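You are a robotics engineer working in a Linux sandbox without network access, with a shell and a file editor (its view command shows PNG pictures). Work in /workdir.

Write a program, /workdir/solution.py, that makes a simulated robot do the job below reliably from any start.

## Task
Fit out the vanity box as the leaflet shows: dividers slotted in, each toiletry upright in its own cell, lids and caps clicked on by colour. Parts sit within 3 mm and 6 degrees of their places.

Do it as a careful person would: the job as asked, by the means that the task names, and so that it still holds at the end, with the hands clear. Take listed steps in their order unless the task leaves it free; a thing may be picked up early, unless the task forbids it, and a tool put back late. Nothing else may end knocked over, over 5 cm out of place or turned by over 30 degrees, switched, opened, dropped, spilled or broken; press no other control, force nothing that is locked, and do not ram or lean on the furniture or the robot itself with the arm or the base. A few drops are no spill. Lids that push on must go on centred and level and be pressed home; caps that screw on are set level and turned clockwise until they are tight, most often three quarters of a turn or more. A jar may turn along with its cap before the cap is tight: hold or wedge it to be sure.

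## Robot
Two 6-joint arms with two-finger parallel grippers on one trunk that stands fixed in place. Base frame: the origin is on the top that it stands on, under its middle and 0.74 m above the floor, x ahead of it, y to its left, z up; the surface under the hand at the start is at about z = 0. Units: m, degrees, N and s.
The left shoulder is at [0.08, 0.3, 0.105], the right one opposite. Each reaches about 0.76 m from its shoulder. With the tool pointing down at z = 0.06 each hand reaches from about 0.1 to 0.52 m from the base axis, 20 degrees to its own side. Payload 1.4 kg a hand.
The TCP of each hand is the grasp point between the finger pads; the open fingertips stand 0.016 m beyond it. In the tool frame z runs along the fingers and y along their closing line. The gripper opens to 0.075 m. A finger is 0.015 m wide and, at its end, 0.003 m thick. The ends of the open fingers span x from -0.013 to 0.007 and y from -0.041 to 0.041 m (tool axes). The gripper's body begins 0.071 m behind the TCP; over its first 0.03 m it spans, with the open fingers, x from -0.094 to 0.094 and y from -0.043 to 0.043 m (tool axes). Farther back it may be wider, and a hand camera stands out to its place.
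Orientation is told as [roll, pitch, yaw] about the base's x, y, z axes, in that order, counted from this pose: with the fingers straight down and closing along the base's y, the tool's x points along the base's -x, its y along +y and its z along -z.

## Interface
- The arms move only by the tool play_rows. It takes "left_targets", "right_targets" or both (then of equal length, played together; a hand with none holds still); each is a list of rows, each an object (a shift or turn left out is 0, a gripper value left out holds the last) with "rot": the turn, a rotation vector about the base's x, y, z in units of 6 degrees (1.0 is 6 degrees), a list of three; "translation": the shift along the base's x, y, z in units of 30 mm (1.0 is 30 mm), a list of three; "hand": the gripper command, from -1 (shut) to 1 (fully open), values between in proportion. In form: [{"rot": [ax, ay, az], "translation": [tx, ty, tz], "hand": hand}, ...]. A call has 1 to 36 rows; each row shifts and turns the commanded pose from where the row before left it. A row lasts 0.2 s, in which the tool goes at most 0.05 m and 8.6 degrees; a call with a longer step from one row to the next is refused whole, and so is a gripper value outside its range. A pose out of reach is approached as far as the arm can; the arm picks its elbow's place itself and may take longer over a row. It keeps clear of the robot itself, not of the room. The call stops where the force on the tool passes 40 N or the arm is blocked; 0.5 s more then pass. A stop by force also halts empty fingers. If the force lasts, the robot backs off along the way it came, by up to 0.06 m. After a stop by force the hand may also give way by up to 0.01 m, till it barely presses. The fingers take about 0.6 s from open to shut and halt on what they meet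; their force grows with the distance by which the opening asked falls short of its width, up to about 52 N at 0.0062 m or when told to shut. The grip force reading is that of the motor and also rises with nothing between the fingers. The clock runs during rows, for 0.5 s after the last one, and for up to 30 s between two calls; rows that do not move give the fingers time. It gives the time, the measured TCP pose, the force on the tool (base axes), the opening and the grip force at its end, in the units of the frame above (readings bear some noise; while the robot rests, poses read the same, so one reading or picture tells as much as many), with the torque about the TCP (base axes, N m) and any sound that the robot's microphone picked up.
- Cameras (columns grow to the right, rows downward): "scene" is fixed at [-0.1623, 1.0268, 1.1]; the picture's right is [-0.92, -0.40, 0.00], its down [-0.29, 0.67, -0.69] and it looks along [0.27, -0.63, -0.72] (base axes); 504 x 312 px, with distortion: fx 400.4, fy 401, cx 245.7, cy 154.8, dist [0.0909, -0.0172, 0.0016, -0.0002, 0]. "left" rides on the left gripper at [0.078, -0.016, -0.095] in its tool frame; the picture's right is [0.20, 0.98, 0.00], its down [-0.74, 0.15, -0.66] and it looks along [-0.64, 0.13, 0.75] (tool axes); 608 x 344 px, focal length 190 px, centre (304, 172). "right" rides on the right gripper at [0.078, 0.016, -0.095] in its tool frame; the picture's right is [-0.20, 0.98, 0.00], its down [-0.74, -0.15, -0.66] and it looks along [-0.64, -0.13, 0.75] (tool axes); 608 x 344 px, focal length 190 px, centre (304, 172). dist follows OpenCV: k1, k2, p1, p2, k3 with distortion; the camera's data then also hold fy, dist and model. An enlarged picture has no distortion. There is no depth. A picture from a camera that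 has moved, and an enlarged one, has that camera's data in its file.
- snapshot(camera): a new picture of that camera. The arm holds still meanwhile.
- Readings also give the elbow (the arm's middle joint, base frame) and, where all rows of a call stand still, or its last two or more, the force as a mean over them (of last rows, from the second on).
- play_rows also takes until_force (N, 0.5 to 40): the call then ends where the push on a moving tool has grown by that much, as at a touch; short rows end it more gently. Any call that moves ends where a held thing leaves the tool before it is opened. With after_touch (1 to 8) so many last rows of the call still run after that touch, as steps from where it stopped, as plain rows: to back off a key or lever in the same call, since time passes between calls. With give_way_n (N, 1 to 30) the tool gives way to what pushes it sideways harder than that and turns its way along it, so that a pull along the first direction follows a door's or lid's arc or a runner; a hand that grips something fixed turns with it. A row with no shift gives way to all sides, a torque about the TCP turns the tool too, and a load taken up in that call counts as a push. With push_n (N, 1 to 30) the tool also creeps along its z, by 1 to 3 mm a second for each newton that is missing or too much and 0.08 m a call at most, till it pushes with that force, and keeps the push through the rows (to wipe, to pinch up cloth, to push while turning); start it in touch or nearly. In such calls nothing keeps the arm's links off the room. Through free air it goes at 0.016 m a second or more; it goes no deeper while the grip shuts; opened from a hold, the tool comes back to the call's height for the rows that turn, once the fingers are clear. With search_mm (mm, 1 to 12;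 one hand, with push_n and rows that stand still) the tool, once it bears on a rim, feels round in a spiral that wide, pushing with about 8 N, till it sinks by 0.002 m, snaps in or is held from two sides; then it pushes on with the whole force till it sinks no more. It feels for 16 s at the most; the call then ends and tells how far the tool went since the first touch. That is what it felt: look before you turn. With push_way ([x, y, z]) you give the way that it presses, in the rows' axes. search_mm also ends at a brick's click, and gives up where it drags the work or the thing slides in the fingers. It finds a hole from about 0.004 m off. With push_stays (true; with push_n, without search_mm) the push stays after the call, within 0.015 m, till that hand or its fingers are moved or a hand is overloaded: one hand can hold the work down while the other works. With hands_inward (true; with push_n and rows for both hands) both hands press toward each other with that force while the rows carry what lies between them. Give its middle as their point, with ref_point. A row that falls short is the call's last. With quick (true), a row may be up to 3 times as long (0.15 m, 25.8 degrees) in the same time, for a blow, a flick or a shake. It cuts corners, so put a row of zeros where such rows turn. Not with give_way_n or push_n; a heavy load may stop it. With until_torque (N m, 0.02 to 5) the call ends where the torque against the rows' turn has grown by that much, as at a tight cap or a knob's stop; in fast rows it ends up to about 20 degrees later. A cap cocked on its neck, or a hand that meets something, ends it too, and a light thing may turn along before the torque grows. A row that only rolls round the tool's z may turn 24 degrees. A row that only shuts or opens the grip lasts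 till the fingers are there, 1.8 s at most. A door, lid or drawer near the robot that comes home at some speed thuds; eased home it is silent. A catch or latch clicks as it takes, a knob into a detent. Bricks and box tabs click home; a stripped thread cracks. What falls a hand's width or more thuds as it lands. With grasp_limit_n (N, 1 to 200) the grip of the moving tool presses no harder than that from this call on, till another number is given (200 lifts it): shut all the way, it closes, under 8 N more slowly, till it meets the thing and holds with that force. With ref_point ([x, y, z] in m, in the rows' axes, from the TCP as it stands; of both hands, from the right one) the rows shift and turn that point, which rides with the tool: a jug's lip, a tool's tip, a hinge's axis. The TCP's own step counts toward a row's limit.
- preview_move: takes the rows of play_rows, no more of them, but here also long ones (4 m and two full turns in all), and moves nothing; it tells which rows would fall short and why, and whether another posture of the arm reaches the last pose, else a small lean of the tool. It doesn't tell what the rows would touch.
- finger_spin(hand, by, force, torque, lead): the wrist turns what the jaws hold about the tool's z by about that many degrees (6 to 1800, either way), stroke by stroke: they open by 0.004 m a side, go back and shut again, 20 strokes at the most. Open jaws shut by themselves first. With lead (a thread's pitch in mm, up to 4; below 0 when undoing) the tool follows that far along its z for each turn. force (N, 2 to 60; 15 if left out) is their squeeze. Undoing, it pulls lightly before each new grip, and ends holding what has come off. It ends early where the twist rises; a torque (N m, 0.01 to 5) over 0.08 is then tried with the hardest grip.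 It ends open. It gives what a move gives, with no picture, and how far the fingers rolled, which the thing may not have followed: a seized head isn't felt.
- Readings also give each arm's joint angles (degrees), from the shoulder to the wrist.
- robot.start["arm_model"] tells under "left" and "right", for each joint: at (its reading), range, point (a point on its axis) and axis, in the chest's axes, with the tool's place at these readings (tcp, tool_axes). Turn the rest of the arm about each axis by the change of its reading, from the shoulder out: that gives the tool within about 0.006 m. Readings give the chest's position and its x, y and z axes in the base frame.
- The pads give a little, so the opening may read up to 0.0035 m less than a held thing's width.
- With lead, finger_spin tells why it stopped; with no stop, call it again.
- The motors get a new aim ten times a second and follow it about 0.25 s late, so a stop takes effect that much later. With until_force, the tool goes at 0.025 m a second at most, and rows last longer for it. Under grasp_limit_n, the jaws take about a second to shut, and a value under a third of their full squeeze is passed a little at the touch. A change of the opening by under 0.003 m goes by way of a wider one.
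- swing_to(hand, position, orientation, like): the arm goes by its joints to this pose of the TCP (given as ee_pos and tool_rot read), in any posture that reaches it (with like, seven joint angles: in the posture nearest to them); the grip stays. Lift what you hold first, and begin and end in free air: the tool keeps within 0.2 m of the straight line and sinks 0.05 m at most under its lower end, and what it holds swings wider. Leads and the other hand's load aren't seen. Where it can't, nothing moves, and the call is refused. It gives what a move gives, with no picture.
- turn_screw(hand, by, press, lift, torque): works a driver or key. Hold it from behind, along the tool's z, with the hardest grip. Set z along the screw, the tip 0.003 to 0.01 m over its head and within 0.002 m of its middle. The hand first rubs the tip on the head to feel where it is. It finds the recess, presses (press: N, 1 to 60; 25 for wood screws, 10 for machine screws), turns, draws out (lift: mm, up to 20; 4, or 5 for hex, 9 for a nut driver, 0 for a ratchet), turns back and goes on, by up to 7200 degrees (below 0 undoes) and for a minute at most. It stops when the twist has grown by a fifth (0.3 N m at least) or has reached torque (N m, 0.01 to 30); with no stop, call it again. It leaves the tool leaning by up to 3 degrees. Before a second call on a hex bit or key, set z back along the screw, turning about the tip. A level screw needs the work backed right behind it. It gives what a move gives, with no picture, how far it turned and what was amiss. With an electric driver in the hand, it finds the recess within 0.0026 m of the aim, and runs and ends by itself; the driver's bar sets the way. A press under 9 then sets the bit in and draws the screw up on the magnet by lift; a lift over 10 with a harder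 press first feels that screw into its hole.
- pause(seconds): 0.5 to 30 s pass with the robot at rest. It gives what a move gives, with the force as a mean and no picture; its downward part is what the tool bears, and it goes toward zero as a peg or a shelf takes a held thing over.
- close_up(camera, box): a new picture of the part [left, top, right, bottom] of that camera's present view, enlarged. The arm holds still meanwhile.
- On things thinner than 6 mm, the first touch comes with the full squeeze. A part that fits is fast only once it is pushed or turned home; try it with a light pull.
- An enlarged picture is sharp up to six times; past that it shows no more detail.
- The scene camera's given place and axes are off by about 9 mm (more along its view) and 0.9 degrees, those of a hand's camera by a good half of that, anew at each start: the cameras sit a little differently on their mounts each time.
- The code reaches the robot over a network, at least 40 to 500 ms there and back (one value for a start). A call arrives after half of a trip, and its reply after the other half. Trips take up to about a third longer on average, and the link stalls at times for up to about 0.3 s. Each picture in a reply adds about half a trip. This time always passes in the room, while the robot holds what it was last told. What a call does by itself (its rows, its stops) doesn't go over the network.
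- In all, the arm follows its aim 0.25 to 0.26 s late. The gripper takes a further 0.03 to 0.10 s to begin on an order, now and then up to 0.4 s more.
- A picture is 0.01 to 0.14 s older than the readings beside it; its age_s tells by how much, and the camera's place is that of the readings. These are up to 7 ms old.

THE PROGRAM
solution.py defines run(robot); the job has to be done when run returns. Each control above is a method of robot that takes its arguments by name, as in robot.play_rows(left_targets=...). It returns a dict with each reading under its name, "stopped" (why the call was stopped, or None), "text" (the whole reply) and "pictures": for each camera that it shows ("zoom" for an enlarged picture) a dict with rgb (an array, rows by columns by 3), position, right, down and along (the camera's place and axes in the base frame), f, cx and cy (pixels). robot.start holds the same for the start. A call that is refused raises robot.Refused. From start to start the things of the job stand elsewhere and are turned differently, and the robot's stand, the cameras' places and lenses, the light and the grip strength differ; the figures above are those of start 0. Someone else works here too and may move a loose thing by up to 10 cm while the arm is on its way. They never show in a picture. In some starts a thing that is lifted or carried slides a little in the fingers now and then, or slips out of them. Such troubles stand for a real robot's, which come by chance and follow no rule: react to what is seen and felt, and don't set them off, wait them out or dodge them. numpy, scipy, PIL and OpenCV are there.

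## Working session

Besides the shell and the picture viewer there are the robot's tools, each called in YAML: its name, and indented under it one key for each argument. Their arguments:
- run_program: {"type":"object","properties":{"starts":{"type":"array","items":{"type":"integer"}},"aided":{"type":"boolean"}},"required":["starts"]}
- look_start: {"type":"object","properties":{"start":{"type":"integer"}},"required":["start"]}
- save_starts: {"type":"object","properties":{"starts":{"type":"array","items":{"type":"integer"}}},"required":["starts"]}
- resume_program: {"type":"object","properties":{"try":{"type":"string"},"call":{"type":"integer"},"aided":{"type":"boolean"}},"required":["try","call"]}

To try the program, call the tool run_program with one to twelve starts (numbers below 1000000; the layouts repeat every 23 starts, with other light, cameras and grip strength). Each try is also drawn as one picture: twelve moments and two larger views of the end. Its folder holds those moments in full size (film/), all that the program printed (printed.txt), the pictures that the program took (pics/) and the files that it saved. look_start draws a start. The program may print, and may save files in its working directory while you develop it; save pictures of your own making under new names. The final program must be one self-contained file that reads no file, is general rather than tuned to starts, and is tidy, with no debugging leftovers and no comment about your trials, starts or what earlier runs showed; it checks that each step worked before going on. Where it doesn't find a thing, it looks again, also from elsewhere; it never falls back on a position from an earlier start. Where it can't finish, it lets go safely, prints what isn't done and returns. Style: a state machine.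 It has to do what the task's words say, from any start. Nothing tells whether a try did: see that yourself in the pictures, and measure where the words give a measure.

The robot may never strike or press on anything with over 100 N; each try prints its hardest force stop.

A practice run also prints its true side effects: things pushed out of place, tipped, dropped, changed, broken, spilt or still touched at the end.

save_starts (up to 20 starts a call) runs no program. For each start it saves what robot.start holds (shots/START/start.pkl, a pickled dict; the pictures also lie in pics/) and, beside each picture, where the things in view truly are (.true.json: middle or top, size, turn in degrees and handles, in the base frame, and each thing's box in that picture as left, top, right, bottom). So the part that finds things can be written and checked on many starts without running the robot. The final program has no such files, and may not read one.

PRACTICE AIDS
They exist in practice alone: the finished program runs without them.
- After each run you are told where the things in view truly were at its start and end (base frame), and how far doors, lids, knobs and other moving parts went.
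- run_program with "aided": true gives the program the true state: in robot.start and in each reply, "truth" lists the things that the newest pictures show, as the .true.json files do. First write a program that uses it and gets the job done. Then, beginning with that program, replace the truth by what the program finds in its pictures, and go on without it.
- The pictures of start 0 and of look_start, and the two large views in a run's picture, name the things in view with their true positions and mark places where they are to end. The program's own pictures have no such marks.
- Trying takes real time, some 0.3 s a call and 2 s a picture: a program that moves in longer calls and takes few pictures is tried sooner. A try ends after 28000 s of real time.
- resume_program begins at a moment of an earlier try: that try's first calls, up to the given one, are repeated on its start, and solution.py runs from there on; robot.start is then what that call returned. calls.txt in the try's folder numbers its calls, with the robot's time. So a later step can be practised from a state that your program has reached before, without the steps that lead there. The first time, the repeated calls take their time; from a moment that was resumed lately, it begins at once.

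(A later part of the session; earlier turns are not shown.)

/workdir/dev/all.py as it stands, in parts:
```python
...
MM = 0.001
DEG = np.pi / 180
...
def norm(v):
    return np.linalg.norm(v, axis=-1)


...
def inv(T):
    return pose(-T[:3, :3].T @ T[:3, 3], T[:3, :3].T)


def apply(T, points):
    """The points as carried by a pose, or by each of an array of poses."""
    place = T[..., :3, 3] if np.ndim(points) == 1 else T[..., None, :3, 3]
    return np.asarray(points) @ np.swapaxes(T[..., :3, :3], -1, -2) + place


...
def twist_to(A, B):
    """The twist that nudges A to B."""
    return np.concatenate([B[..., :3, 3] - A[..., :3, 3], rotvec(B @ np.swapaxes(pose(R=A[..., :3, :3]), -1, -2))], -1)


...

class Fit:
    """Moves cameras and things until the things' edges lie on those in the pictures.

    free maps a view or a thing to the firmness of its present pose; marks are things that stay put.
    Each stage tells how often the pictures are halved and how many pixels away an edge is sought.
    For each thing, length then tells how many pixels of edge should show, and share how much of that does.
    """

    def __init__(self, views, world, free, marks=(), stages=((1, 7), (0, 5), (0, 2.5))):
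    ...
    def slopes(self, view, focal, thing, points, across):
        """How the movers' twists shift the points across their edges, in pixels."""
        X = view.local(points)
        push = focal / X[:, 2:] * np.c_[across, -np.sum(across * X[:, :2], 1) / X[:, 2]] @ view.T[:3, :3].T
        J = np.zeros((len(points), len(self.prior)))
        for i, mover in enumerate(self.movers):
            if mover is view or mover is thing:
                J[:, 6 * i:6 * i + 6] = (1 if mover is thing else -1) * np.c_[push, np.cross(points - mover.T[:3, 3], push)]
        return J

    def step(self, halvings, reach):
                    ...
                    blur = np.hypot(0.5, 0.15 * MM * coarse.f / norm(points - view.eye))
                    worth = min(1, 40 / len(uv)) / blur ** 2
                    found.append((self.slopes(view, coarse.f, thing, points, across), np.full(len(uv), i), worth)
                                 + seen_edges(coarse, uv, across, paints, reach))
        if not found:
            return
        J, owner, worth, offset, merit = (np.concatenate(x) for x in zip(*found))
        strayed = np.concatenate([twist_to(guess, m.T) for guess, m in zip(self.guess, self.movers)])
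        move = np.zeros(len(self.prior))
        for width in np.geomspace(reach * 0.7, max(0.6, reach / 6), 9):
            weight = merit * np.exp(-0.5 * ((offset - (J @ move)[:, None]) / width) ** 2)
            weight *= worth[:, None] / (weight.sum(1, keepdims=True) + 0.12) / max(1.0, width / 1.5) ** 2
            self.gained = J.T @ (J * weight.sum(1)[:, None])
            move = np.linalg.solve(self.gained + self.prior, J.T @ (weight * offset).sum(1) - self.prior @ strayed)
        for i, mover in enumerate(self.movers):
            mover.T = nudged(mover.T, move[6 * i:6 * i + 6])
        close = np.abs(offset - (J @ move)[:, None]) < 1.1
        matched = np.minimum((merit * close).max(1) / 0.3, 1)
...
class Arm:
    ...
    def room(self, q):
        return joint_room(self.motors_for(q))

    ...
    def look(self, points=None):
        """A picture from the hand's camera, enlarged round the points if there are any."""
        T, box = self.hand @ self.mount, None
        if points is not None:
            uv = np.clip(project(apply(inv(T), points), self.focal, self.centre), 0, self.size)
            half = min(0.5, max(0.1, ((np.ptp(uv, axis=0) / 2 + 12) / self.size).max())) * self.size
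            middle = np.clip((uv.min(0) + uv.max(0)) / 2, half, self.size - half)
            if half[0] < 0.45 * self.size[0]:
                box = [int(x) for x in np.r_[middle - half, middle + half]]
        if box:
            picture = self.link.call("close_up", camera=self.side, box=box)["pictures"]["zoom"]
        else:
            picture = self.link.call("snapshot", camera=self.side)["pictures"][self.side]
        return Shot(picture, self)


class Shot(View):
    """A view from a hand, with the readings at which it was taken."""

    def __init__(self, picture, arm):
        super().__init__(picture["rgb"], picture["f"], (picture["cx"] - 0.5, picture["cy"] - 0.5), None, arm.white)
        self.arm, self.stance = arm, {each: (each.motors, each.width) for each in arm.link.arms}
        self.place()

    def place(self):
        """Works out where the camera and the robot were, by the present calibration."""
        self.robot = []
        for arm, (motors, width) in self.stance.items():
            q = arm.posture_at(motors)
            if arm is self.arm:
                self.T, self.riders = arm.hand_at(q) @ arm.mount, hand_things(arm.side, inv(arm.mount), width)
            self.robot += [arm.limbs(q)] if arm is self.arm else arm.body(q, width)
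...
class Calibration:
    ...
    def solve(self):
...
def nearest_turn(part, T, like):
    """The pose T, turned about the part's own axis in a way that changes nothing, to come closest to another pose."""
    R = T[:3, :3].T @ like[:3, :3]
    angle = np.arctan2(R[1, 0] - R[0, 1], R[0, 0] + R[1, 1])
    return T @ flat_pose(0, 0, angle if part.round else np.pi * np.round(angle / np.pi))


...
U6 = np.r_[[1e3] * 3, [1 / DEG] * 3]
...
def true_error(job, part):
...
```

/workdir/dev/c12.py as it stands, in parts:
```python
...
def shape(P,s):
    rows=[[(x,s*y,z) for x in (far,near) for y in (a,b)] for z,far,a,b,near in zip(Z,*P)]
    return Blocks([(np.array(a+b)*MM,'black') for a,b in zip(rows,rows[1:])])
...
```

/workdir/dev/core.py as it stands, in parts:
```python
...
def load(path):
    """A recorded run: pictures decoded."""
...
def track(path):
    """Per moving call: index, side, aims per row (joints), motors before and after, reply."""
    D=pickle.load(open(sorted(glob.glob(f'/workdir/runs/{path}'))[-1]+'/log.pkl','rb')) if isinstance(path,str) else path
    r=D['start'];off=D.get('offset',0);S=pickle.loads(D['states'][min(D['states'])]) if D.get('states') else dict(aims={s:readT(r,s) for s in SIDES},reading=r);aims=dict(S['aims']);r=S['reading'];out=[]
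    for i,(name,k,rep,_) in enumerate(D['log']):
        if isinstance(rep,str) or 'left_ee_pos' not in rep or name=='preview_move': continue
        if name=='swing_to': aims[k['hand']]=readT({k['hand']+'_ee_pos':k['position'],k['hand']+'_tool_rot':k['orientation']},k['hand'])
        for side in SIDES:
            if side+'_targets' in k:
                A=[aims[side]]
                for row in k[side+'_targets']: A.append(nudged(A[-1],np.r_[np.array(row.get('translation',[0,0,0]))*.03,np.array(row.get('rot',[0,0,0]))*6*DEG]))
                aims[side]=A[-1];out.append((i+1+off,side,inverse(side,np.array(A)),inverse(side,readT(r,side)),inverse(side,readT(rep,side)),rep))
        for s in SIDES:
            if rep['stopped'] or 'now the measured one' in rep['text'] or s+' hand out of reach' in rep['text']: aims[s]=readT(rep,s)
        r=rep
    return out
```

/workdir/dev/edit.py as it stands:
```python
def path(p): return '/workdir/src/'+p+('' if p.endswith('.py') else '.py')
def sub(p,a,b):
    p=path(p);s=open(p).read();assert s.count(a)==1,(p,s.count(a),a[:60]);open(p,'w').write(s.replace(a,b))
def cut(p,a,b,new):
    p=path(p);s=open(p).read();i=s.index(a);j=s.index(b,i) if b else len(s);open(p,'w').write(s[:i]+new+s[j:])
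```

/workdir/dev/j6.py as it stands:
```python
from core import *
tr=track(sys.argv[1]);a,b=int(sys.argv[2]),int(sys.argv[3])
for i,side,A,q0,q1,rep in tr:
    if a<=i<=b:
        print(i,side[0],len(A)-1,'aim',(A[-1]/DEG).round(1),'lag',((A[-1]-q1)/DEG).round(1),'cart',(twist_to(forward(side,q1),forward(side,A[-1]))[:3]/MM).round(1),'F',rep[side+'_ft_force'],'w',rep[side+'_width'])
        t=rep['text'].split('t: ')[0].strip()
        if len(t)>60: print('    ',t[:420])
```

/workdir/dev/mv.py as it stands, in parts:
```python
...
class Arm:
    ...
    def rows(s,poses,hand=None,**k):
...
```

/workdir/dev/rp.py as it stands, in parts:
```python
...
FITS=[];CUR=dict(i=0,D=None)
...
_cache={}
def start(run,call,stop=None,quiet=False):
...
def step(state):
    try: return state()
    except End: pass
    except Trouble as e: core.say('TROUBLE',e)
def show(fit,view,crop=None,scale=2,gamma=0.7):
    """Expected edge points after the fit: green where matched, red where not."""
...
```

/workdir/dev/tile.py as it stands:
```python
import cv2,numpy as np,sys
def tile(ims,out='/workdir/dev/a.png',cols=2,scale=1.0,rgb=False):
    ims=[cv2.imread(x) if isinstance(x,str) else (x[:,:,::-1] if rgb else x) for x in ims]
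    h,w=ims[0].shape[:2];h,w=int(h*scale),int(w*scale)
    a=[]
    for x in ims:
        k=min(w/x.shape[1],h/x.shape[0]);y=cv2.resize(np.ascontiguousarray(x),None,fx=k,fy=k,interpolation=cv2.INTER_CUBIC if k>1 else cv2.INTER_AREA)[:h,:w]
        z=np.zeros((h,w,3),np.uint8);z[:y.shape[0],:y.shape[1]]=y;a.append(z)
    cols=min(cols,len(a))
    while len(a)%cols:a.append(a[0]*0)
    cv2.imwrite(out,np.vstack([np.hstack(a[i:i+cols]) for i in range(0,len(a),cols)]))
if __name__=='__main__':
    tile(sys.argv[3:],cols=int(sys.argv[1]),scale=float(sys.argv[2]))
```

View /workdir/dev/a.png

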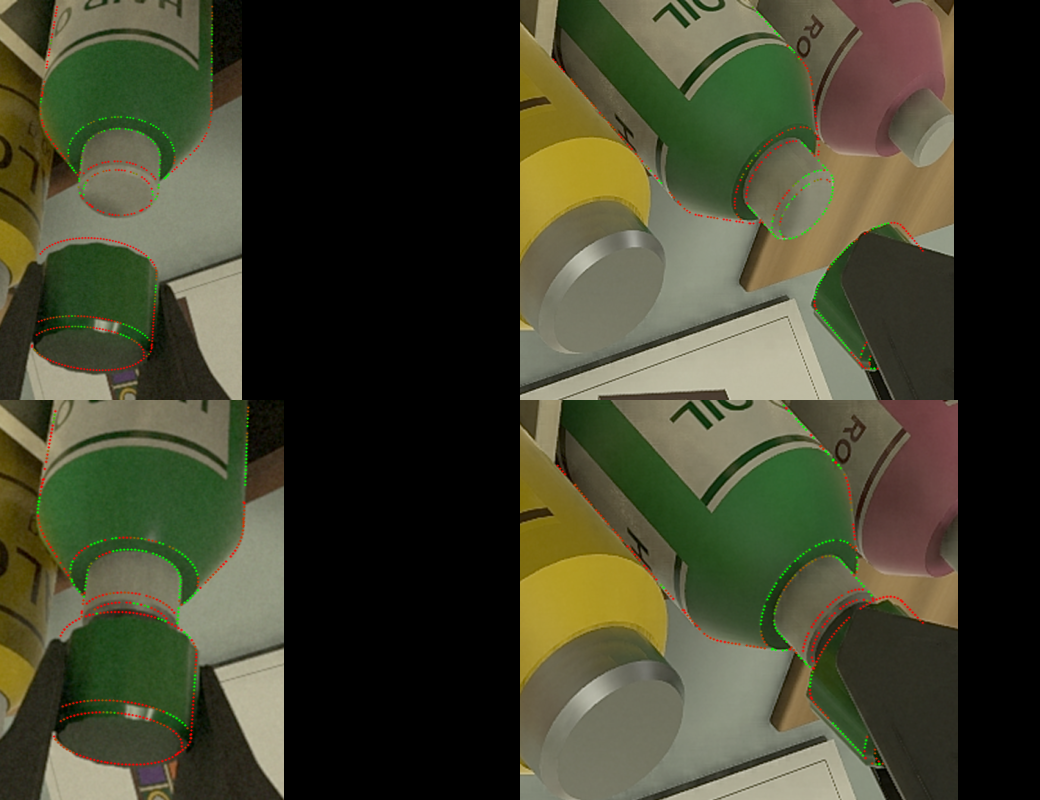

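```bash
cd /workdir/dev; cat >> rp.py <<'EOF'
def sheet(ims,w=400,h=300,cols=3):
    out=[]
    for i in ims:
        s=min(w/i.shape[1],h/i.shape[0]);i=cv2.resize(i,None,fx=s,fy=s,interpolation=cv2.INTER_AREA if s<1 else cv2.INTER_CUBIC)[:h,:w]
        c=np.zeros((h,w,3),np.uint8);c[:i.shape[0],:i.shape[1]]=i;out.append(c)
    tile(out,cols=cols,rgb=True)
EOF
cat > r1.py <<'EOF'
from rp import *
# r1.py RUN CALL[:k,k] ... : fits of states that move a part
ims=[]
for a in sys.argv[2:]:
    c,*ks=a.replace(':',',').split(',');job,state=start(sys.argv[1],int(c));step(state)
    F=[f for f in FITS if not f.marks]
    ims+=[show(F[k],v,25) for k in (map(int,ks) if ks else range(len(F))) for v in F[k].views]
sheet(ims)
EOF
rm -f a.png; python3 r1.py 023_start20 861 791:0 1209:0,2 1117 2>&1 | cut -c1-150
```

```text
[863] register 0.68/2725 [-0.5 -0.  -0.1 -0.  -0.2  0.1]
[865] register 0.69/3354 [-0.6  2.   0.2  0.  -0.  -0.2]
[866] inspect ['0.44/1220']
[866] check False [ 0.5  1.4 -0.4  0.  -1.  -3.9] TRUE [-1.   0.   0.5]
[791] sandal soap carton left final [5.1 1.5 1.5] lean 8 [-0. -2. 64.]
[796] recognise ['0.47/780/0.37/t20']
[796] off plan [ 15.5   0.2  10.7   2.3 -19.7   2.2]
[796] sandal soap carton left final [4.8 1.1 1.5] lean 8 [-0. -2. 57.]
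[799] recognise ['0.28/960/0.19/t27']
[1209] cold cream lid left final [6.  2.2 1.7] lean 0 [ 0.  0. 18.]
[1215] recognise ['0.46/1248/1.00/t2', '0.43/1205/1.10/t4', '0.44/1292/1.18/t178', '0.43/1308/1.07/t175', '0.43/1218/1.08/t4']
[1215] off plan [  2.4   1.3   6.1  89.  154.5  -4.1]
[1215] TROUBLE no grip leads to its place
[1119] register 0.81/2143 [-0.8  0.2 -1.2  0.2 -0.   0.5]
[1121] register 0.78/2569 [ 1.9  0.2 -0.3 -0.  -0.3  0. ]
[1122] inspect ['0.44/2498']
[1122] check False [ 0.6  2.1  0.3 -0.1  0.2  0. ] TRUE [-3. -1.  1.]
```

View /workdir/dev/a.png

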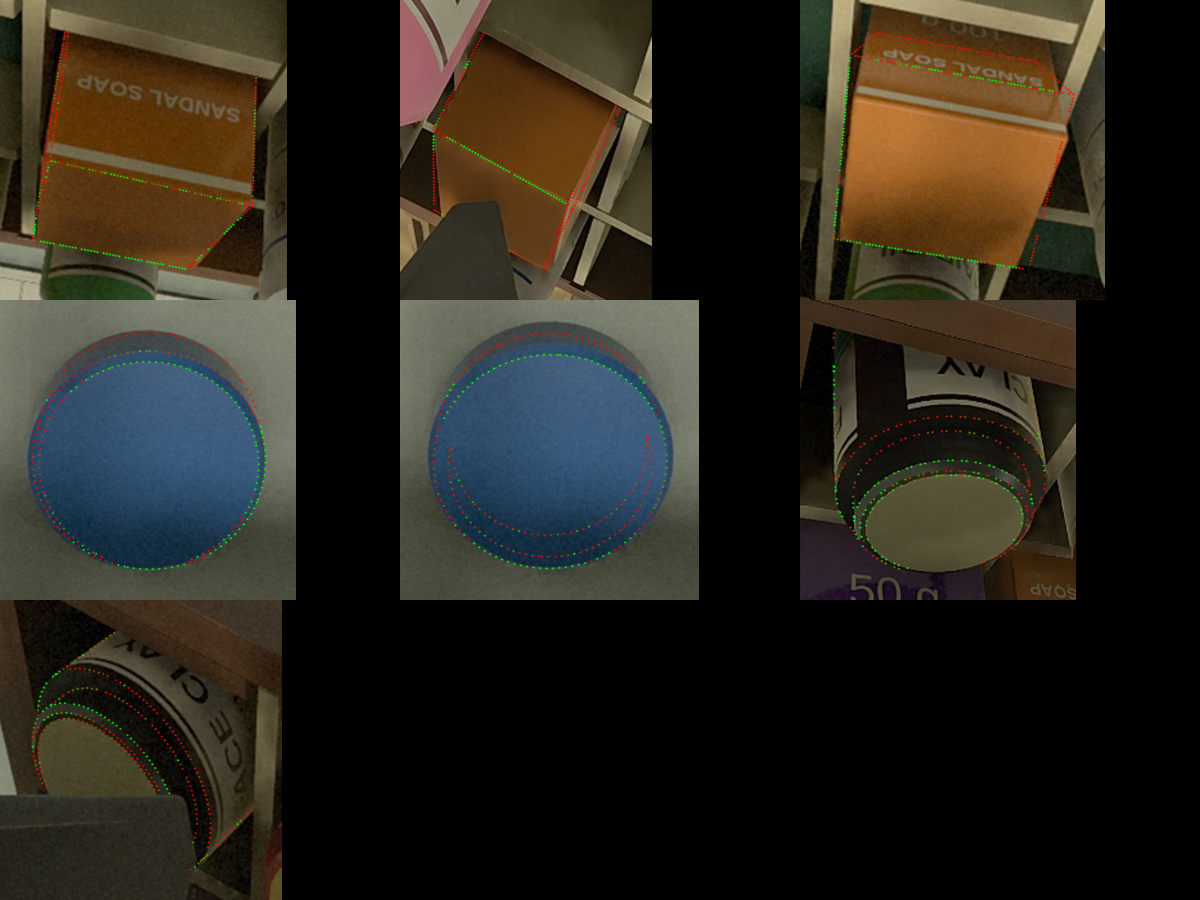

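```bash
cd /workdir/dev; python3 j6.py 023_start20 929 950 | cut -c1-210; grep -n "^\[88[0-3]\]\|^\[93[2-6]\]" -A2 ../runs/023_start20/say.txt | cut -c1-140 | head -20; grep -v "drift\|register\|== choose\|== carry\|== grasp\|== appr\|off plan\|width\|== rec\|== repl\|no grip" ../runs/023_start1/say.txt | awk '/talc tin/{exit} 1' | tail -n +9 | cut -c1-125 | grep -v "held\|line up\|grasp miss" | head -70
```

```text
930 r 8 aim [  6.   15.  110.5  17.3  60.4 -37.7] lag [-0.   0.5  0.5 -0.6 -0.1  0.2] cart [-1.2  0.1 -5.4] F [-0.3, 0.8, 2.6] w 0.0651
931 r 1 aim [  6.2  15.5 110.5  17.3  60.4 -37.7] lag [-0.1  0.5  0.1 -0.2 -0.1  0.2] cart [-0.3  0.  -3.8] F [-3.4, -0.3, 0.7] w 0.0651
932 r 1 aim [  6.2  15.5 110.5  17.3  60.4 -37.7] lag [-0.   0.6 -0.  -0.  -0.1  0.1] cart [-0.3 -0.1 -3.9] F [0.6, -1.0, 0.8] w 0.0456
934 r 5 aim [  6.   12.4 106.1  22.2  60.2 -37.8] lag [-0.  -1.1 -1.3  0.7 -0.2  0.1] cart [ 3.7  0.9 14.9] F [0.6, 0.2, -3.4] w 0.0456
936 r 24 aim [ 78.8  38.9  56.9  40.2 115.7  26.3] lag [ 2.1  1.7 -1.8 -1.6 -1.  -0.3] cart [-19.8  19.   -1.9] F [1.8, -12.4, -3.3] w 0.0456
937 l 1 aim [  2.8 -42.2 111.6  75.5  93.1   4.9] lag [ 0.5  0.4 -0.2 -0.5 -0.1  0.2] cart [ 3.1 -2.   1.1] F [-2.0, 1.4, -0.6] w 0.0744
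938 r 1 aim [ 78.   37.7  58.3  41.5 115.8  26.2] lag [ 1.2  0.5 -0.5 -0.1 -1.  -0.4] cart [-12.8   6.6  -2. ] F [1.6, -6.2, -1.6] w 0.0456
939 r 1 aim [ 78.   37.7  58.3  41.5 115.8  26.2] lag [ 1.1  0.6 -0.6 -0.  -1.2 -0.4] cart [-12.8   6.7  -2.3] F [3.5, 2.9, 3.4] w 0.0456
941 r 8 aim [ 77.8  41.3  43.3  52.6 115.7  26. ] lag [ 1.1  0.2 -4.  -2.2 -1.  -0.5] cart [-8.9 20.9 26.4] F [1.5, -1.6, -3.5] w 0.0456
942 r 1 aim [ 77.1  40.8  46.1  53.9 116.4  26.4] lag [ 0.5 -0.3 -1.3 -1.  -0.3 -0.2] cart [-3.6  8.  12.5] F [0.2, -8.8, -6.5] w 0.0456
943 r 1 aim [ 77.1  40.8  46.1  53.9 116.4  26.4] lag [ 0.5 -0.2 -1.4 -0.8 -0.4 -0.2] cart [-3.8  8.  12.3] F [0.1, -1.1, -1.0] w 0.0456
945 r 8 aim [ 76.9  40.1  37.3  58.4 116.3  26.4] lag [ 0.7 -2.7 -2.6 -3.6 -0.8 -0.1] cart [-4.9 15.5 47.2] F [3.8, 10.1, -0.4] w 0.0456
946 l 1 aim [  2.6 -42.5 111.5  75.9  92.9   4.3] lag [ 0.   0.2 -0.2 -0.1 -0.2 -0.4] cart [ 1.  -0.4  0.7] F [-1.1, 4.1, 0.7] w 0.0747
947 r 1 aim [ 76.4  42.1  39.1  61.  117.   26.6] lag [ 0.2 -0.1 -2.1 -0.3 -0.2 -0. ] cart [-0.9  5.8 13.9] F [2.1, 13.4, 3.9] w 0.0456
948 r 1 aim [ 76.4  42.1  39.1  61.  117.   26.6] lag [ 0.2 -0.2 -2.  -0.3 -0.2  0. ] cart [-1.4  5.6 14.2] F [1.5, 3.7, 0.9] w 0.0456
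950 r 6 aim [ 76.2  38.2  36.9  60.1 116.9  26.7] lag [ 0.6 -2.3 -2.9 -2.7 -0.4  0. ] cart [-3.8 11.4 43.2] F [2.7, 4.0, -3.1] w 0.0456
694:[881] == carry t=1228
695-      drift l [ 8.2 -4.8 47.4 -8.3 -9.2  4. ] henna carton z-1.0 q3 141
696:[883] TROUBLE something holds the hand back
697:[883] == recover t=1235
698-      drift l [ 0.2 -1.8  0.2  0.1  0.  -0.2] henna carton z1.0 q3 134
699-[887] == replan t=1240
--
733:[932] width -1.4
734-      drift r [-0.1  1.4 -2.6 -0.2 -0.2  0.2] cold cream pot z1.0 q3 107
735:[934] == carry t=1296
736-      drift r [ 20.7 -12.    4.   -0.2  -0.8  -3.5] cold cream pot z-1.0 q3 59
737:[936] TROUBLE something holds the hand back
738:[936] == recover t=1302
739-      drift r [  8.8 -18.4 -28.3  -5.7   0.9  -1.9] cold cream pot z1.0 q3 47
740-[941] TROUBLE something holds the hand back
[96] preview right (row 34: the arm would meet the other arm; short by 0.013 m and 5.0 degrees; no clear post 37
[97] preview right (row 33: the arm would meet the other arm; short by 0.025 m and 4.0 degrees; no clear post 37
[97] TROUBLE the robot would not get there
[97] long divider left final [9.  2.4 1.2] lean 8 [56.  0. 32.]
[102] recognise ['0.68/682/0.15/t0']
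[111] == slot_in t=210
[127] lowered 26 [23.4 23.4] [-0.4 -0.5 22.4  0.  -0.2 -0.2]
[129] lowered 12 [13.3 13.7] [ 0.4  0.4 13.1 -0.1 -0.   0.1]
[133] lowered -2 [-0.2 -0.7] [-0.   0.3 -2.   0.1 -0.   0. ]
[137] == check t=232
[142] inspect ['0.75/1840']
[142] check True [-0.2  0.1  0.1 -0.3  0.1 -0.1] TRUE [-0.5  0.5  0.5]
[142] long divider left final [4.5 1.3 1.2] lean 8 [-2.  0. 32.]
[147] recognise ['0.96/588/0.16/t1']
[156] == slot_in t=255
[172] lowered 26 [25.9 27.5] [-0.2  0.3 26.7  0.2  0.2  0.2]
[175] lowered 12 [12.6 13.4] [-0.1  0.2 13.  -0.   0.1 -0.1]
[179] lowered -2 [0.6 0.7] [-0.5  0.1 -0.2 -0.1  0.1 -0.1]
[183] == check t=277
[188] inspect ['0.77/2104']
[188] check True [-0.3  0.2  0.3 -0.  -0.1  0. ] TRUE [-0.5  0.4  0.5]
[188] short divider left final [4.6 1.2 1.4] lean 8 [-2.  0. 32.]
[193] recognise ['0.93/895/0.10/t1']
[202] == slot_in t=299
[226] lowered 26 [17.6 36.7] [-0.9  1.  25.9  0.2  0.1 -0.1]
[226] TROUBLE it sticks in its slots
[233] == slot_in t=326
[252] lowered 26 [26.4 27.5] [-0.9 -0.6 26.6 -0.1 -0.   0.2]
[255] lowered 12 [10.6 12.3] [ 0.6  0.1 10.9  0.3  0.1 -0.1]
[259] lowered -2 [0.4 0.8] [-0.5  1.1 -0.7 -0.  -0.  -0.1]
[263] == check t=351
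[268] inspect ['0.71/2447']
[268] check True [-0.2  0.7  0.6  0.7 -0.1 -0. ] TRUE [-0.6  0.3  0.5]
[268] short divider left final [4.8 1.3 1.4] lean 8 [-2.  0. 32.]
[273] recognise ['0.86/525/0.14/t1']
[283] == slot_in t=377
[305] lowered 26 [35.8 24.8] [ 1.2 -0.5 29.8 -0.5 -0.4  0. ]
[305] TROUBLE it sticks in its slots
[311] == slot_in t=404
[329] lowered 26 [23.5 25.6] [-0.6 -0.6 23.6 -0.1  0.3  0.1]
[332] lowered 12 [10.7 12.4] [-0.7 -0.3 10.9  0.   0.3 -0.2]
[336] lowered -2 [-0.4  0.3] [-0.3  0.2 -1.1 -0.  -0.   0. ]
[340] == check t=428
[345] inspect ['0.66/2150']
[345] check True [ 0.3 -0.1  0.3  0.3  0.   0.3] TRUE [-0.5  0.6  0.5]
[345] rose water bottle left final [4.4 0.7 1.5] lean 8 [-2.  0. 51.]
[350] recognise ['0.52/1084/0.58/t1', '0.54/1076/0.55/t1', '0.54/1081/0.50/t1', '0.26/780/0.41/t89']
[359] == stand_in t=456
[383] on floor [-0.2  0.2  0.9 -0.   0.1  0.1]
[386] == check t=476
[391] inspect ['0.51/1407']
[391] check True [-0.2 -1.2  0.4 -0.2  0.3  0. ] TRUE [-0.  -1.2  0.5]
[391] hair oil bottle left final [4.1 0.7 1.2] lean 16 [-3.  0. 61.]
[396] recognise ['0.54/1033/0.34/t1', '0.52/1030/0.33/t1', '0.52/1033/0.31/t1', '0.05/695/0.31/t94']
[405] == stand_in t=500
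[430] on floor [ 0.1  0.8  1.   0.  -0.1 -0. ]
[433] == check t=521
[438] inspect ['0.47/1552']
[438] check True [-0.5  0.8 -0.2  0.1  0.5  0. ] TRUE [-2.   1.   0.5]
```

```bash
cd /workdir/dev; cat > r2.py <<'EOF'
from core import *
D=pickle.load(open('/workdir/runs/023_start22/log.pkl','rb'))
for c in sorted(D['states'])[:8]:
    S=pickle.loads(D['states'][c]);print(c,S['state'],[None if T is None else T[:2,3].round(3) for T in S['T'][:4]],S['back'],S['right'])
D=pickle.load(open('/workdir/runs/021_start22/log.pkl','rb'))
for c in sorted(D['states'])[:5]:
    S=pickle.loads(D['states'][c]);print(c,S['state'],[None if T is None else T[:2,3].round(3) for T in S['T'][:4]],S['back'],S['right'])
EOF
python3 r2.py
```

```text
0 wake [None, None, None, None] 0.66 -0.4
6 calibrate [None, None, None, None] 0.66 -0.4
47 survey [array([ 0.311, -0.191]), None, None, None] 0.66 -0.7106110905278156
90 survey [array([ 0.313, -0.191]), array([ 0.478, -0.203]), array([0.288, 0.104]), None] 0.68 -0.390972498136535
120 survey [array([ 0.313, -0.191]), array([ 0.478, -0.203]), array([0.285, 0.104]), None] 0.68 -0.390972498136535
150 survey [array([ 0.313, -0.19 ]), array([ 0.478, -0.203]), array([0.284, 0.105]), None] 0.68 -0.390972498136535
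182 survey [array([ 0.313, -0.19 ]), array([ 0.478, -0.203]), array([0.285, 0.105]), None] 0.68 -0.390972498136535
212 survey [array([ 0.313, -0.19 ]), array([ 0.478, -0.203]), array([0.285, 0.105]), None] 0.68 -0.390972498136535
0 wake [None, None, None, None] 0.66 -0.4
4 calibrate [None, None, None, None] 0.66 -0.4
30 survey [array([ 0.311, -0.19 ]), None, None, None] 0.66 -0.7099775539196
63 survey [array([ 0.313, -0.191]), array([ 0.478, -0.201]), array([0.286, 0.105]), array([ 0.291, -0.523])] 0.685 -0.835810907833009
84 approach [array([ 0.313, -0.191]), array([ 0.478, -0.201]), array([0.286, 0.105]), array([ 0.291, -0.523])] 0.685 -0.835810907833009
```

```bash
cd /workdir/dev; sed -n '950,960p' ../runs/023_start20/calls.txt | tr '\n' ';'; rm -f a.png; cat > v2.py <<'EOF'
from rp import *
D=load(sys.argv[1]);off=D.get('offset',0)
sheet([np.uint8(255*(list(D['log'][int(c)-1-off][2]['pictures'].values())[0]['rgb']/255)**.75) for c in sys.argv[2:]],540,306,2)
EOF
python3 v2.py 023_start20 957 958 959 960; python3 - <<'EOF'
from core import *
D=load('023_start20')
for c in (934,936,941,945,950,952):
    r=D['log'][c-1][2];print(c,r['t'],r['right_ee_pos'],r['right_tool_rot'],r['right_elbow'],r['left_ee_pos'],r['left_elbow'],r['text'][:r['text'].find('t: ')][:200])
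print(D['log'][934][2]['text'][:300])
EOF
```

```text
950 1316.7 s play_rows;951 1317.3 s preview_move;952 1322.7 s play_rows;953 1326.6 s play_rows;954 1327.3 s preview_move;955 1335.2 s play_rows;956 1337.1 s play_rows;957 1337.2 s close_up;958 1337.8 s close_up;959 1338.1 s close_up;960 1338.8 s close_up;934 1296.3 [0.4877, -0.1968, 0.0832] [-5.5, -46.2, 56.5] [0.14, -0.292, 0.362] [0.2158, 0.2932, 0.2228] [-0.098, 0.3071, 0.3] 
936 1302.1 [0.2431, 0.2275, 0.1535] [0.4, -48.7, 39.4] [0.101, -0.1262, 0.3159] [0.2114, 0.2981, 0.2207] [-0.098, 0.3071, 0.3] 
941 1307.4 [0.2406, 0.2156, 0.1628] [-4.3, -44.2, 42.8] [0.1039, -0.1121, 0.3041] [0.2089, 0.2994, 0.221] [-0.099, 0.3071, 0.2991] 
945 1311.8 [0.2435, 0.2064, 0.1782] [-5.9, -43.0, 43.3] [0.1071, -0.1069, 0.2991] [0.2094, 0.2988, 0.2217] [-0.099, 0.3071, 0.2991] 
950 1316.7 [0.2478, 0.1984, 0.1994] [-4.6, -44.6, 41.6] [0.1068, -0.1161, 0.3069] [0.2103, 0.2961, 0.2248] [-0.1011, 0.3089, 0.2971] 
952 1322.7 [0.2402, 0.2269, 0.1665] [-0.4, -48.0, 41.1] [0.1011, -0.122, 0.3131] [0.207, 0.3047, 0.2236] [-0.101, 0.31, 0.297] 
every row is in reach
```

View /workdir/dev/a.png

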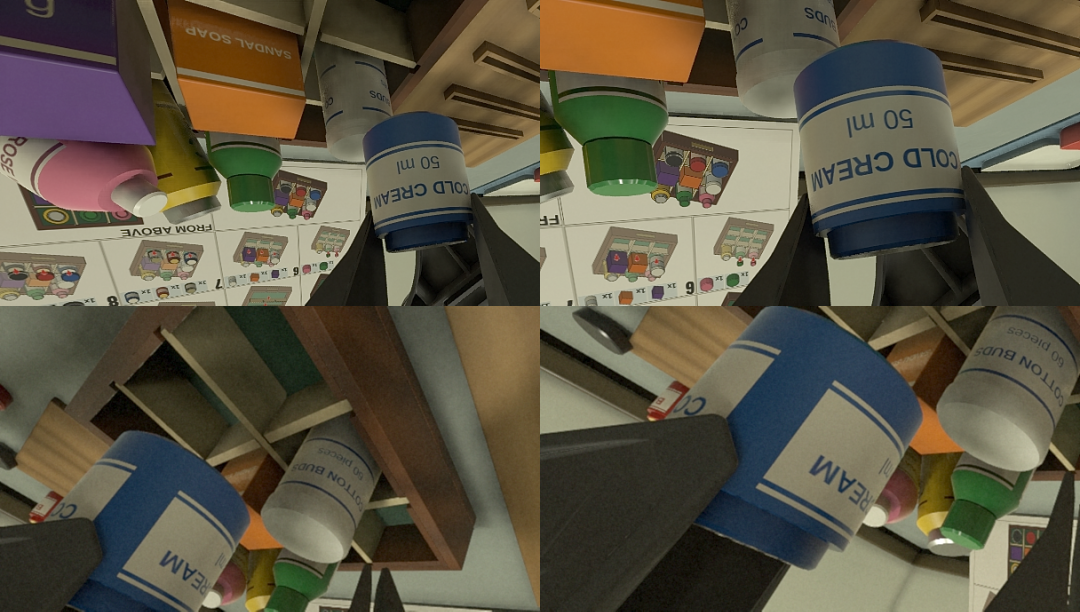

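```bash
cd /workdir/dev; rm -f a.png; python3 - <<'EOF'
from rp import *
D=load('023_start20')
def P(c): return np.uint8(255*(list(D['log'][c-1][2]['pictures'].values())[0]['rgb']/255)**.7)
print([ (i+1) for i in range(744,792) if D['log'][i][0]=='close_up'])
sheet([P(749)[20:330,120:500],P(764),P(765),P(466)[:,100:560],P(445)[20:330,120:500],P(707)[20:330,120:500]],420,320,3)
EOF
```

```text
[749, 763, 764, 765, 774, 775, 776, 789, 790, 791]
```

View /workdir/dev/a.png

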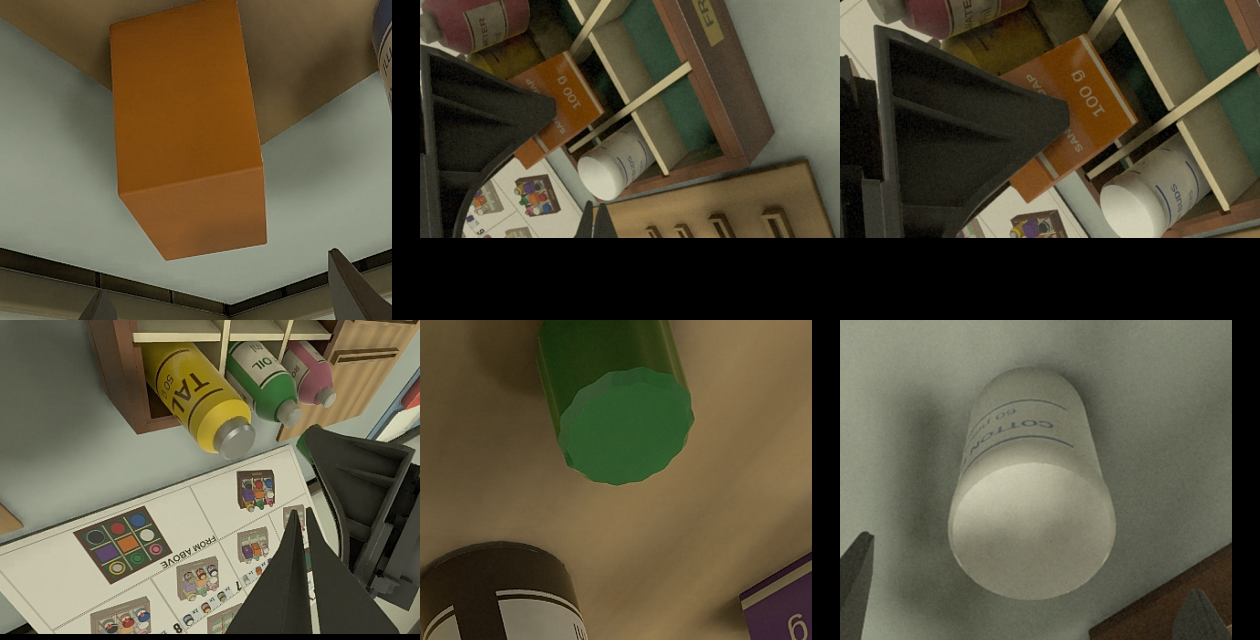

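```bash
cd /workdir/dev; grep "== check\|final" ../runs/023_start1/say.txt | tail -22 | cut -c1-70; python3 - <<'EOF'
from core import *
D=load('023_start1');print(D['start']['truth'][0] if isinstance(D['start']['truth'],list) else D['start']['truth'].keys())
tr=D['start']['truth'];tr=tr['things'] if isinstance(tr,dict) else tr
for t in tr:
    if 'carton' in t['name']: print(t)
EOF
```

```text
[707] rose water cap left final [4.5 1.2 1.2] lean 0 [ 0.  0. 17.]
[775] cotton bud tub right final [4.3 0.9 1.2] lean 16 [-3.  0. 59.]
[803] cotton bud tub right final [6.1 2.1 1.2] lean -35 [ 6.  0. 64.]
[836] cotton bud tub right final [6.1 2.1 1.2] lean -35 [ 6.  0. 64.]
[878] == check t=1135
[889] sandal soap carton right final [5.6 1.1 1.9] lean 25 [-0. -5. 63
[927] == check t=1192
[932] henna carton right final [4.3 0.7 1.5] lean 8 [-0. -2. 67.]
[937] henna carton right final [4.4 0.7 1.5] lean 8 [-0. -2. 67.]
[976] == check t=1241
[981] cold cream pot left final [6.2 0.9 2.6] lean 8 [-2.  0. 49.]
[1026] == check t=1306
[1031] balm pot right final [5.6 0.8 2.4] lean 0 [ 0.  0. 44.]
[1073] == check t=1374
[1078] face clay pot right final [7.  1.2 2.5] lean 25 [-5.  0. 48.]
[1084] face clay pot right final [6.8 1.2 2.5] lean 25 [-5.  0. 48.]
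[1121] == check t=1434
[1126] cold cream lid left final [5.8 1.9 1.7] lean 8 [-2.  0. 18.]
[1135] cold cream lid right final [6.  2.1 1.7] lean -8 [ 2.  0. 18.]
[1182] == check t=1503
[1187] cold cream lid left final [5.4 1.7 1.7] lean 0 [ 0.  0. 17.]
[1193] cold cream lid left final [5.4 1.7 1.7] lean 0 [ 0.  0. 17.]
{'name': 'vanity box', 'centre': [0.294, -0.012, 0.023], 'size': [0.208, 0.19, 0.046], 'yaw': -93.0, 'tilt': 0, 'foot_top_z': [0.0, 0.046]}
{'name': 'sandal soap carton', 'centre': [0.476, -0.298, 0.037], 'size': [0.05, 0.043, 0.066], 'yaw': -101.0, 'tilt': 14, 'foot_top_z': [0.0, 0.075]}
{'name': 'henna carton', 'centre': [0.377, -0.226, 0.046], 'size': [0.05, 0.043, 0.076], 'yaw': 70.0, 'tilt': 0, 'foot_top_z': [0.008, 0.084]}
```

```bash
cd /workdir/dev; rm -f a.png; python3 - <<'EOF'
from rp import *
D=load('023_start1')
def P(c): return np.uint8(255*(list(D['log'][c-1][2]['pictures'].values())[0]['rgb']/255)**.7)
c=[ (i+1) for i in range(976,1126) if D['log'][i][0] in('close_up','snapshot')];print(c)
sheet([P(x) for x in (978,980,1028,1030,1075,1077)],420,240,3)
EOF
```

```text
[978, 979, 980, 981, 986, 1002, 1003, 1004, 1005, 1018, 1019, 1020, 1021, 1028, 1029, 1030, 1031, 1037, 1051, 1052, 1053, 1054, 1060, 1061, 1062, 1063, 1075, 1076, 1077, 1078, 1084, 1086, 1098, 1099, 1100, 1101, 1108, 1109, 1110, 1111, 1123, 1124, 1125, 1126]
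```

View /workdir/dev/a.png

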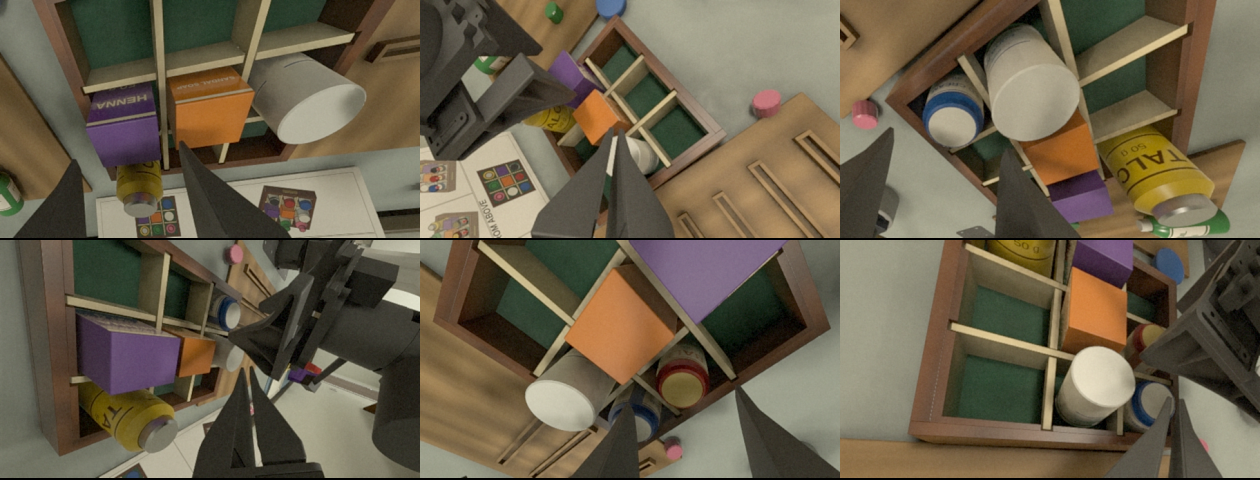

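```bash
cd /workdir/dev; cp -r ../src ../src_023; cat > b1.py <<'EOF'
from rp import *
import time,collections
# benchmark of the fits on recorded runs: b1.py what RUN...
what=sys.argv[1];rows=collections.defaultdict(list);t0=time.time()
for run in sys.argv[2:]:
    D=load(run);_c=sorted(D['states'])
    import rp;rp._cache[run]=D
    for c in _c:
        S=pickle.loads(D['states'][c])
        if S['state'] not in what.split(','): continue
        job,state=start(run,c,quiet=True);part=job.part
        if part is None or part.T is None: continue
        step(state);F=[f for f in FITS if not f.marks and part in f.share]
        if S['state']=='check' and F:
            te=true_error(job,part);f=F[-1]
            if not te.startswith('TRUE'): continue
            tv=np.array([float(x) for x in te[6:-1].split()]);want=apply((part.host.home@part.home) if part.host else part.home,part.middle)
            T=inv(job.room.box.T)@f.after[part];mine=(apply(T,part.middle)-want)/MM;g=nearest_turn(part,(part.host.home@part.home) if part.host else part.home,T)
            rows[part.kind].append((run[-2:],c,f.share[part],norm((mine-tv)[:2]),abs(mine-tv)[2],norm(twist_to(g,T)[3:])/DEG))
        elif F:
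            for k,f in enumerate(F):
                d=twist_to(f.before[part],f.after[part])*U6;rows[part.kind+str(min(k,1))].append((run[-2:],c,f.share[part],norm(d[:3]),0,norm(d[3:])))
for k,v in sorted(rows.items()):
    a=np.array([x[2:] for x in v]);print(f'{k:9s} n={len(a):2d} share med {np.median(a[:,0]):.2f} min {a[:,0].min():.2f}  shift med {np.median(a[:,1]):.2f} max {a[:,1].max():.1f} dz {np.median(a[:,2]):.2f} turn med {np.median(a[:,3]):.2f} max {a[:,3].max():.1f}  worst',[(x[0],x[1],round(x[2],2)) for x in sorted(v,key=lambda x:x[2])[:3]])
print(f'{time.time()-t0:.0f}s')
EOF
R="023_start1 023_start14 023_start20"; (python3 b1.py check $R > o1.txt 2>&1 &); python3 b1.py stand_in,press_on,slot_in $R 2>&1 | sed 's/np.float..//g' | tail -12; sed 's/np.float..//g' o1.txt
```

```text
carton0   n= 8 share med 0.48 min 0.41  shift med 2.74 max 18.5 dz 0.00 turn med 1.60 max 25.8  worst [('14', 850, (0.41)), ('20', 833, (0.41)), ('t1', 949, (0.42))]
carton1   n= 7 share med 0.37 min 0.29  shift med 0.99 max 2.4 dz 0.00 turn med 1.46 max 2.8  worst [('14', 894, (0.29)), ('14', 850, (0.33)), ('20', 758, (0.35))]
cover0    n=24 share med 0.46 min 0.29  shift med 1.89 max 6.0 dz 0.00 turn med 0.98 max 13.8  worst [('t1', 1205, (0.29)), ('20', 460, (0.31)), ('20', 480, (0.34))]
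cover1    n=11 share med 0.44 min 0.22  shift med 0.31 max 1.6 dz 0.00 turn med 0.42 max 2.5  worst [('20', 460, (0.22)), ('14', 602, (0.33)), ('20', 480, (0.34))]
divider0  n=15 share med 0.80 min 0.71  shift med 1.47 max 4.0 dz 0.00 turn med 0.45 max 1.5  worst [('t1', 156, (0.71)), ('20', 158, (0.77)), ('t1', 311, (0.78))]
divider1  n=54 share med 0.79 min 0.60  shift med 0.66 max 4.0 dz 0.00 turn med 0.29 max 5.9  worst [('t1', 311, (0.6)), ('14', 246, (0.62)), ('14', 246, (0.64))]
round0    n=21 share med 0.56 min 0.38  shift med 0.85 max 9.5 dz 0.00 turn med 0.38 max 5.3  worst [('t1', 1095, (0.38)), ('14', 402, (0.4)), ('t1', 465, (0.42))]
round1    n=20 share med 0.48 min 0.31  shift med 0.56 max 2.1 dz 0.00 turn med 0.47 max 2.1  worst [('t1', 405, (0.31)), ('20', 329, (0.32)), ('t1', 465, (0.36))]
125s
carton    n= 6 share med 0.52 min 0.42  shift med 0.66 max 1.7 dz 0.48 turn med 0.59 max 4.0  worst [('20', 916, (0.42)), ('20', 861, (0.44)), ('20', 786, (0.47))]
cover     n= 7 share med 0.54 min 0.38  shift med 1.16 max 1.5 dz 0.62 turn med 0.46 max 1.1  worst [('t1', 540, (0.38)), ('20', 568, (0.53)), ('14', 483, (0.53))]
divider   n=12 share med 0.74 min 0.66  shift med 0.57 max 0.9 dz 0.16 turn med 0.28 max 0.7  worst [('t1', 340, (0.66)), ('14', 226, (0.68)), ('t1', 263, (0.71))]
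round     n=20 share med 0.53 min 0.41  shift med 0.56 max 1.5 dz 0.74 turn med 0.21 max 1.5  worst [('20', 435, (0.41)), ('20', 350, (0.41)), ('14', 425, (0.43))]
57s
```

```bash
cd /workdir/dev; cat > e4.py <<'EOF'
from edit import *
cut('e_view','''        move = np.zeros(len(self.prior))
''','''        for i, mover in enumerate(self.movers):
            mover.T = nudged''','''
        def improved(moves, widths):
            for width in widths:
                weight = merit * np.exp(-0.5 * ((offset - (moves @ J.T)[..., None]) / width) ** 2)
                total = weight.sum(2, keepdims=True) + 0.12
                weight *= worth[:, None] / total / max(1.0, width / 1.5) ** 2
                gained = J.T @ (J * weight.sum(2)[..., None])
                gain = np.log(total[..., 0]) @ worth * width ** 2 - 0.5 * np.sum((moves + strayed) @ self.prior * (moves + strayed), 1)
                moves = np.linalg.solve(gained + self.prior, ((weight * offset).sum(2) @ J - self.prior @ strayed)[..., None])[..., 0]
            return moves[gain.argmax()], gained[gain.argmax()]

        narrow = max(0.6, reach / 6)
        move, self.gained = improved(np.zeros((1, len(self.prior))), np.geomspace(reach * 0.7, narrow, 9))
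        if reach > 3:
            scatter = np.linalg.cholesky(np.linalg.inv(J.T @ J / len(J) * len(move) / (0.4 * reach) ** 2 + self.prior))
            starts = np.vstack([move, 0 * move, move + SCATTER[:, :len(move)] @ scatter.T])
            move, self.gained = improved(starts, narrow * np.array([1.8, 1.4, 1.2, 1, 1, 1]))
''')
sub('e_view','''class Fit:''','''SCATTER = np.random.default_rng(0).normal(size=(20, 60))


class Fit:''')
sub('g_arm','''        return Shot(picture, self)
''','''        return Shot(picture, self, None if points is None else norm(points.mean(0) - T[:3, 3]))
''')
cut('g_arm','''class Shot(View):''','''        self.arm, self.stance =''','''class Shot(View):
    """A view from a hand, with the readings at which it was taken; at the given distance it is no finer than is of use."""

    def __init__(self, picture, arm, distance=None):
        scale = np.clip(np.round(8 * distance / FINEST / picture["f"]) / 8, 0.25, 1) if distance else 1
        rgb = cv2.resize(picture["rgb"], None, fx=scale, fy=scale, interpolation=cv2.INTER_AREA)
        super().__init__(rgb, scale * picture["f"], scale * np.array([picture["cx"], picture["cy"]]) - 0.5, None, arm.white)
''')
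sub('g_arm','''class Shot(View):''','''FINEST = 0.33 * MM


class Shot(View):''')
EOF
python3 e4.py; sed -i 's|s=Shot(list(r\[.pictures.\].values())\[0\],self);|s=Shot(list(r["pictures"].values())[0],self,None if points is None else norm(points.mean(0)-(self.hand@self.mount)[:3,3]));|' rp.py
cat > bb.sh <<'EOF'
R=${R:-"023_start1 023_start14 023_start20"}; export OMP_NUM_THREADS=1 OPENBLAS_NUM_THREADS=1
(python3 b1.py check,stand_in $R > o1.txt 2>&1 &); python3 b1.py press_on,slot_in $R 2>&1 | sed 's/np.float..//g' | tail -12 | cut -c1-170; while pgrep -f b1.py >/dev/null; do sleep 1; done; sed 's/np.float..//g' o1.txt | tail -12| cut -c1-170
EOF
bash bb.sh
```

```text
cover0    n=24 share med 0.53 min 0.33  shift med 1.67 max 6.5 dz 0.00 turn med 0.84 max 13.6  worst [('20', 460, (0.33)), ('t1', 559, (0.36)), ('20', 480, (0.37))]
cover1    n=11 share med 0.58 min 0.22  shift med 0.30 max 1.6 dz 0.00 turn med 0.40 max 1.3  worst [('20', 460, (0.22)), ('20', 480, (0.34)), ('14', 602, (0.36))]
divider0  n=15 share med 0.81 min 0.71  shift med 1.58 max 4.0 dz 0.00 turn med 0.48 max 1.1  worst [('t1', 156, (0.71)), ('t1', 311, (0.79)), ('t1', 283, (0.79))]
divider1  n=54 share med 0.79 min 0.60  shift med 0.58 max 2.3 dz 0.00 turn med 0.27 max 5.9  worst [('t1', 311, (0.6)), ('14', 246, (0.61)), ('14', 246, (0.64))]
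64s
carton    n= 6 share med 0.59 min 0.38  shift med 0.50 max 0.8 dz 0.47 turn med 0.43 max 0.9  worst [('20', 916, (0.38)), ('20', 861, (0.53)), ('14', 875, (0.58))]
carton0   n= 8 share med 0.50 min 0.41  shift med 2.57 max 18.5 dz 0.00 turn med 1.30 max 25.7  worst [('20', 833, (0.41)), ('14', 850, (0.42)), ('t1', 949, (0.43))]
carton1   n= 7 share med 0.38 min 0.30  shift med 0.73 max 3.2 dz 0.00 turn med 0.49 max 2.8  worst [('14', 894, (0.3)), ('20', 758, (0.3)), ('14', 850, (0.32))]
cover     n= 7 share med 0.73 min 0.59  shift med 1.15 max 1.5 dz 0.65 turn med 0.67 max 1.2  worst [('t1', 540, (0.59)), ('14', 634, (0.69)), ('20', 514, (0.72))]
divider   n=12 share med 0.74 min 0.65  shift med 0.56 max 0.9 dz 0.18 turn med 0.28 max 0.8  worst [('t1', 340, (0.65)), ('14', 226, (0.69)), ('t1', 263, (0.71))]
round     n=20 share med 0.54 min 0.42  shift med 0.56 max 1.5 dz 0.75 turn med 0.23 max 0.7  worst [('20', 435, (0.42)), ('20', 1117, (0.45)), ('t1', 1121, (0.46))]
round0    n=21 share med 0.59 min 0.41  shift med 0.90 max 9.5 dz 0.00 turn med 0.41 max 5.3  worst [('t1', 1095, (0.41)), ('14', 402, (0.42)), ('t1', 465, (0.44))]
round1    n=20 share med 0.50 min 0.32  shift med 0.66 max 1.7 dz 0.00 turn med 0.58 max 1.4  worst [('t1', 405, (0.32)), ('20', 329, (0.33)), ('t1', 465, (0.38))]
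91s
```

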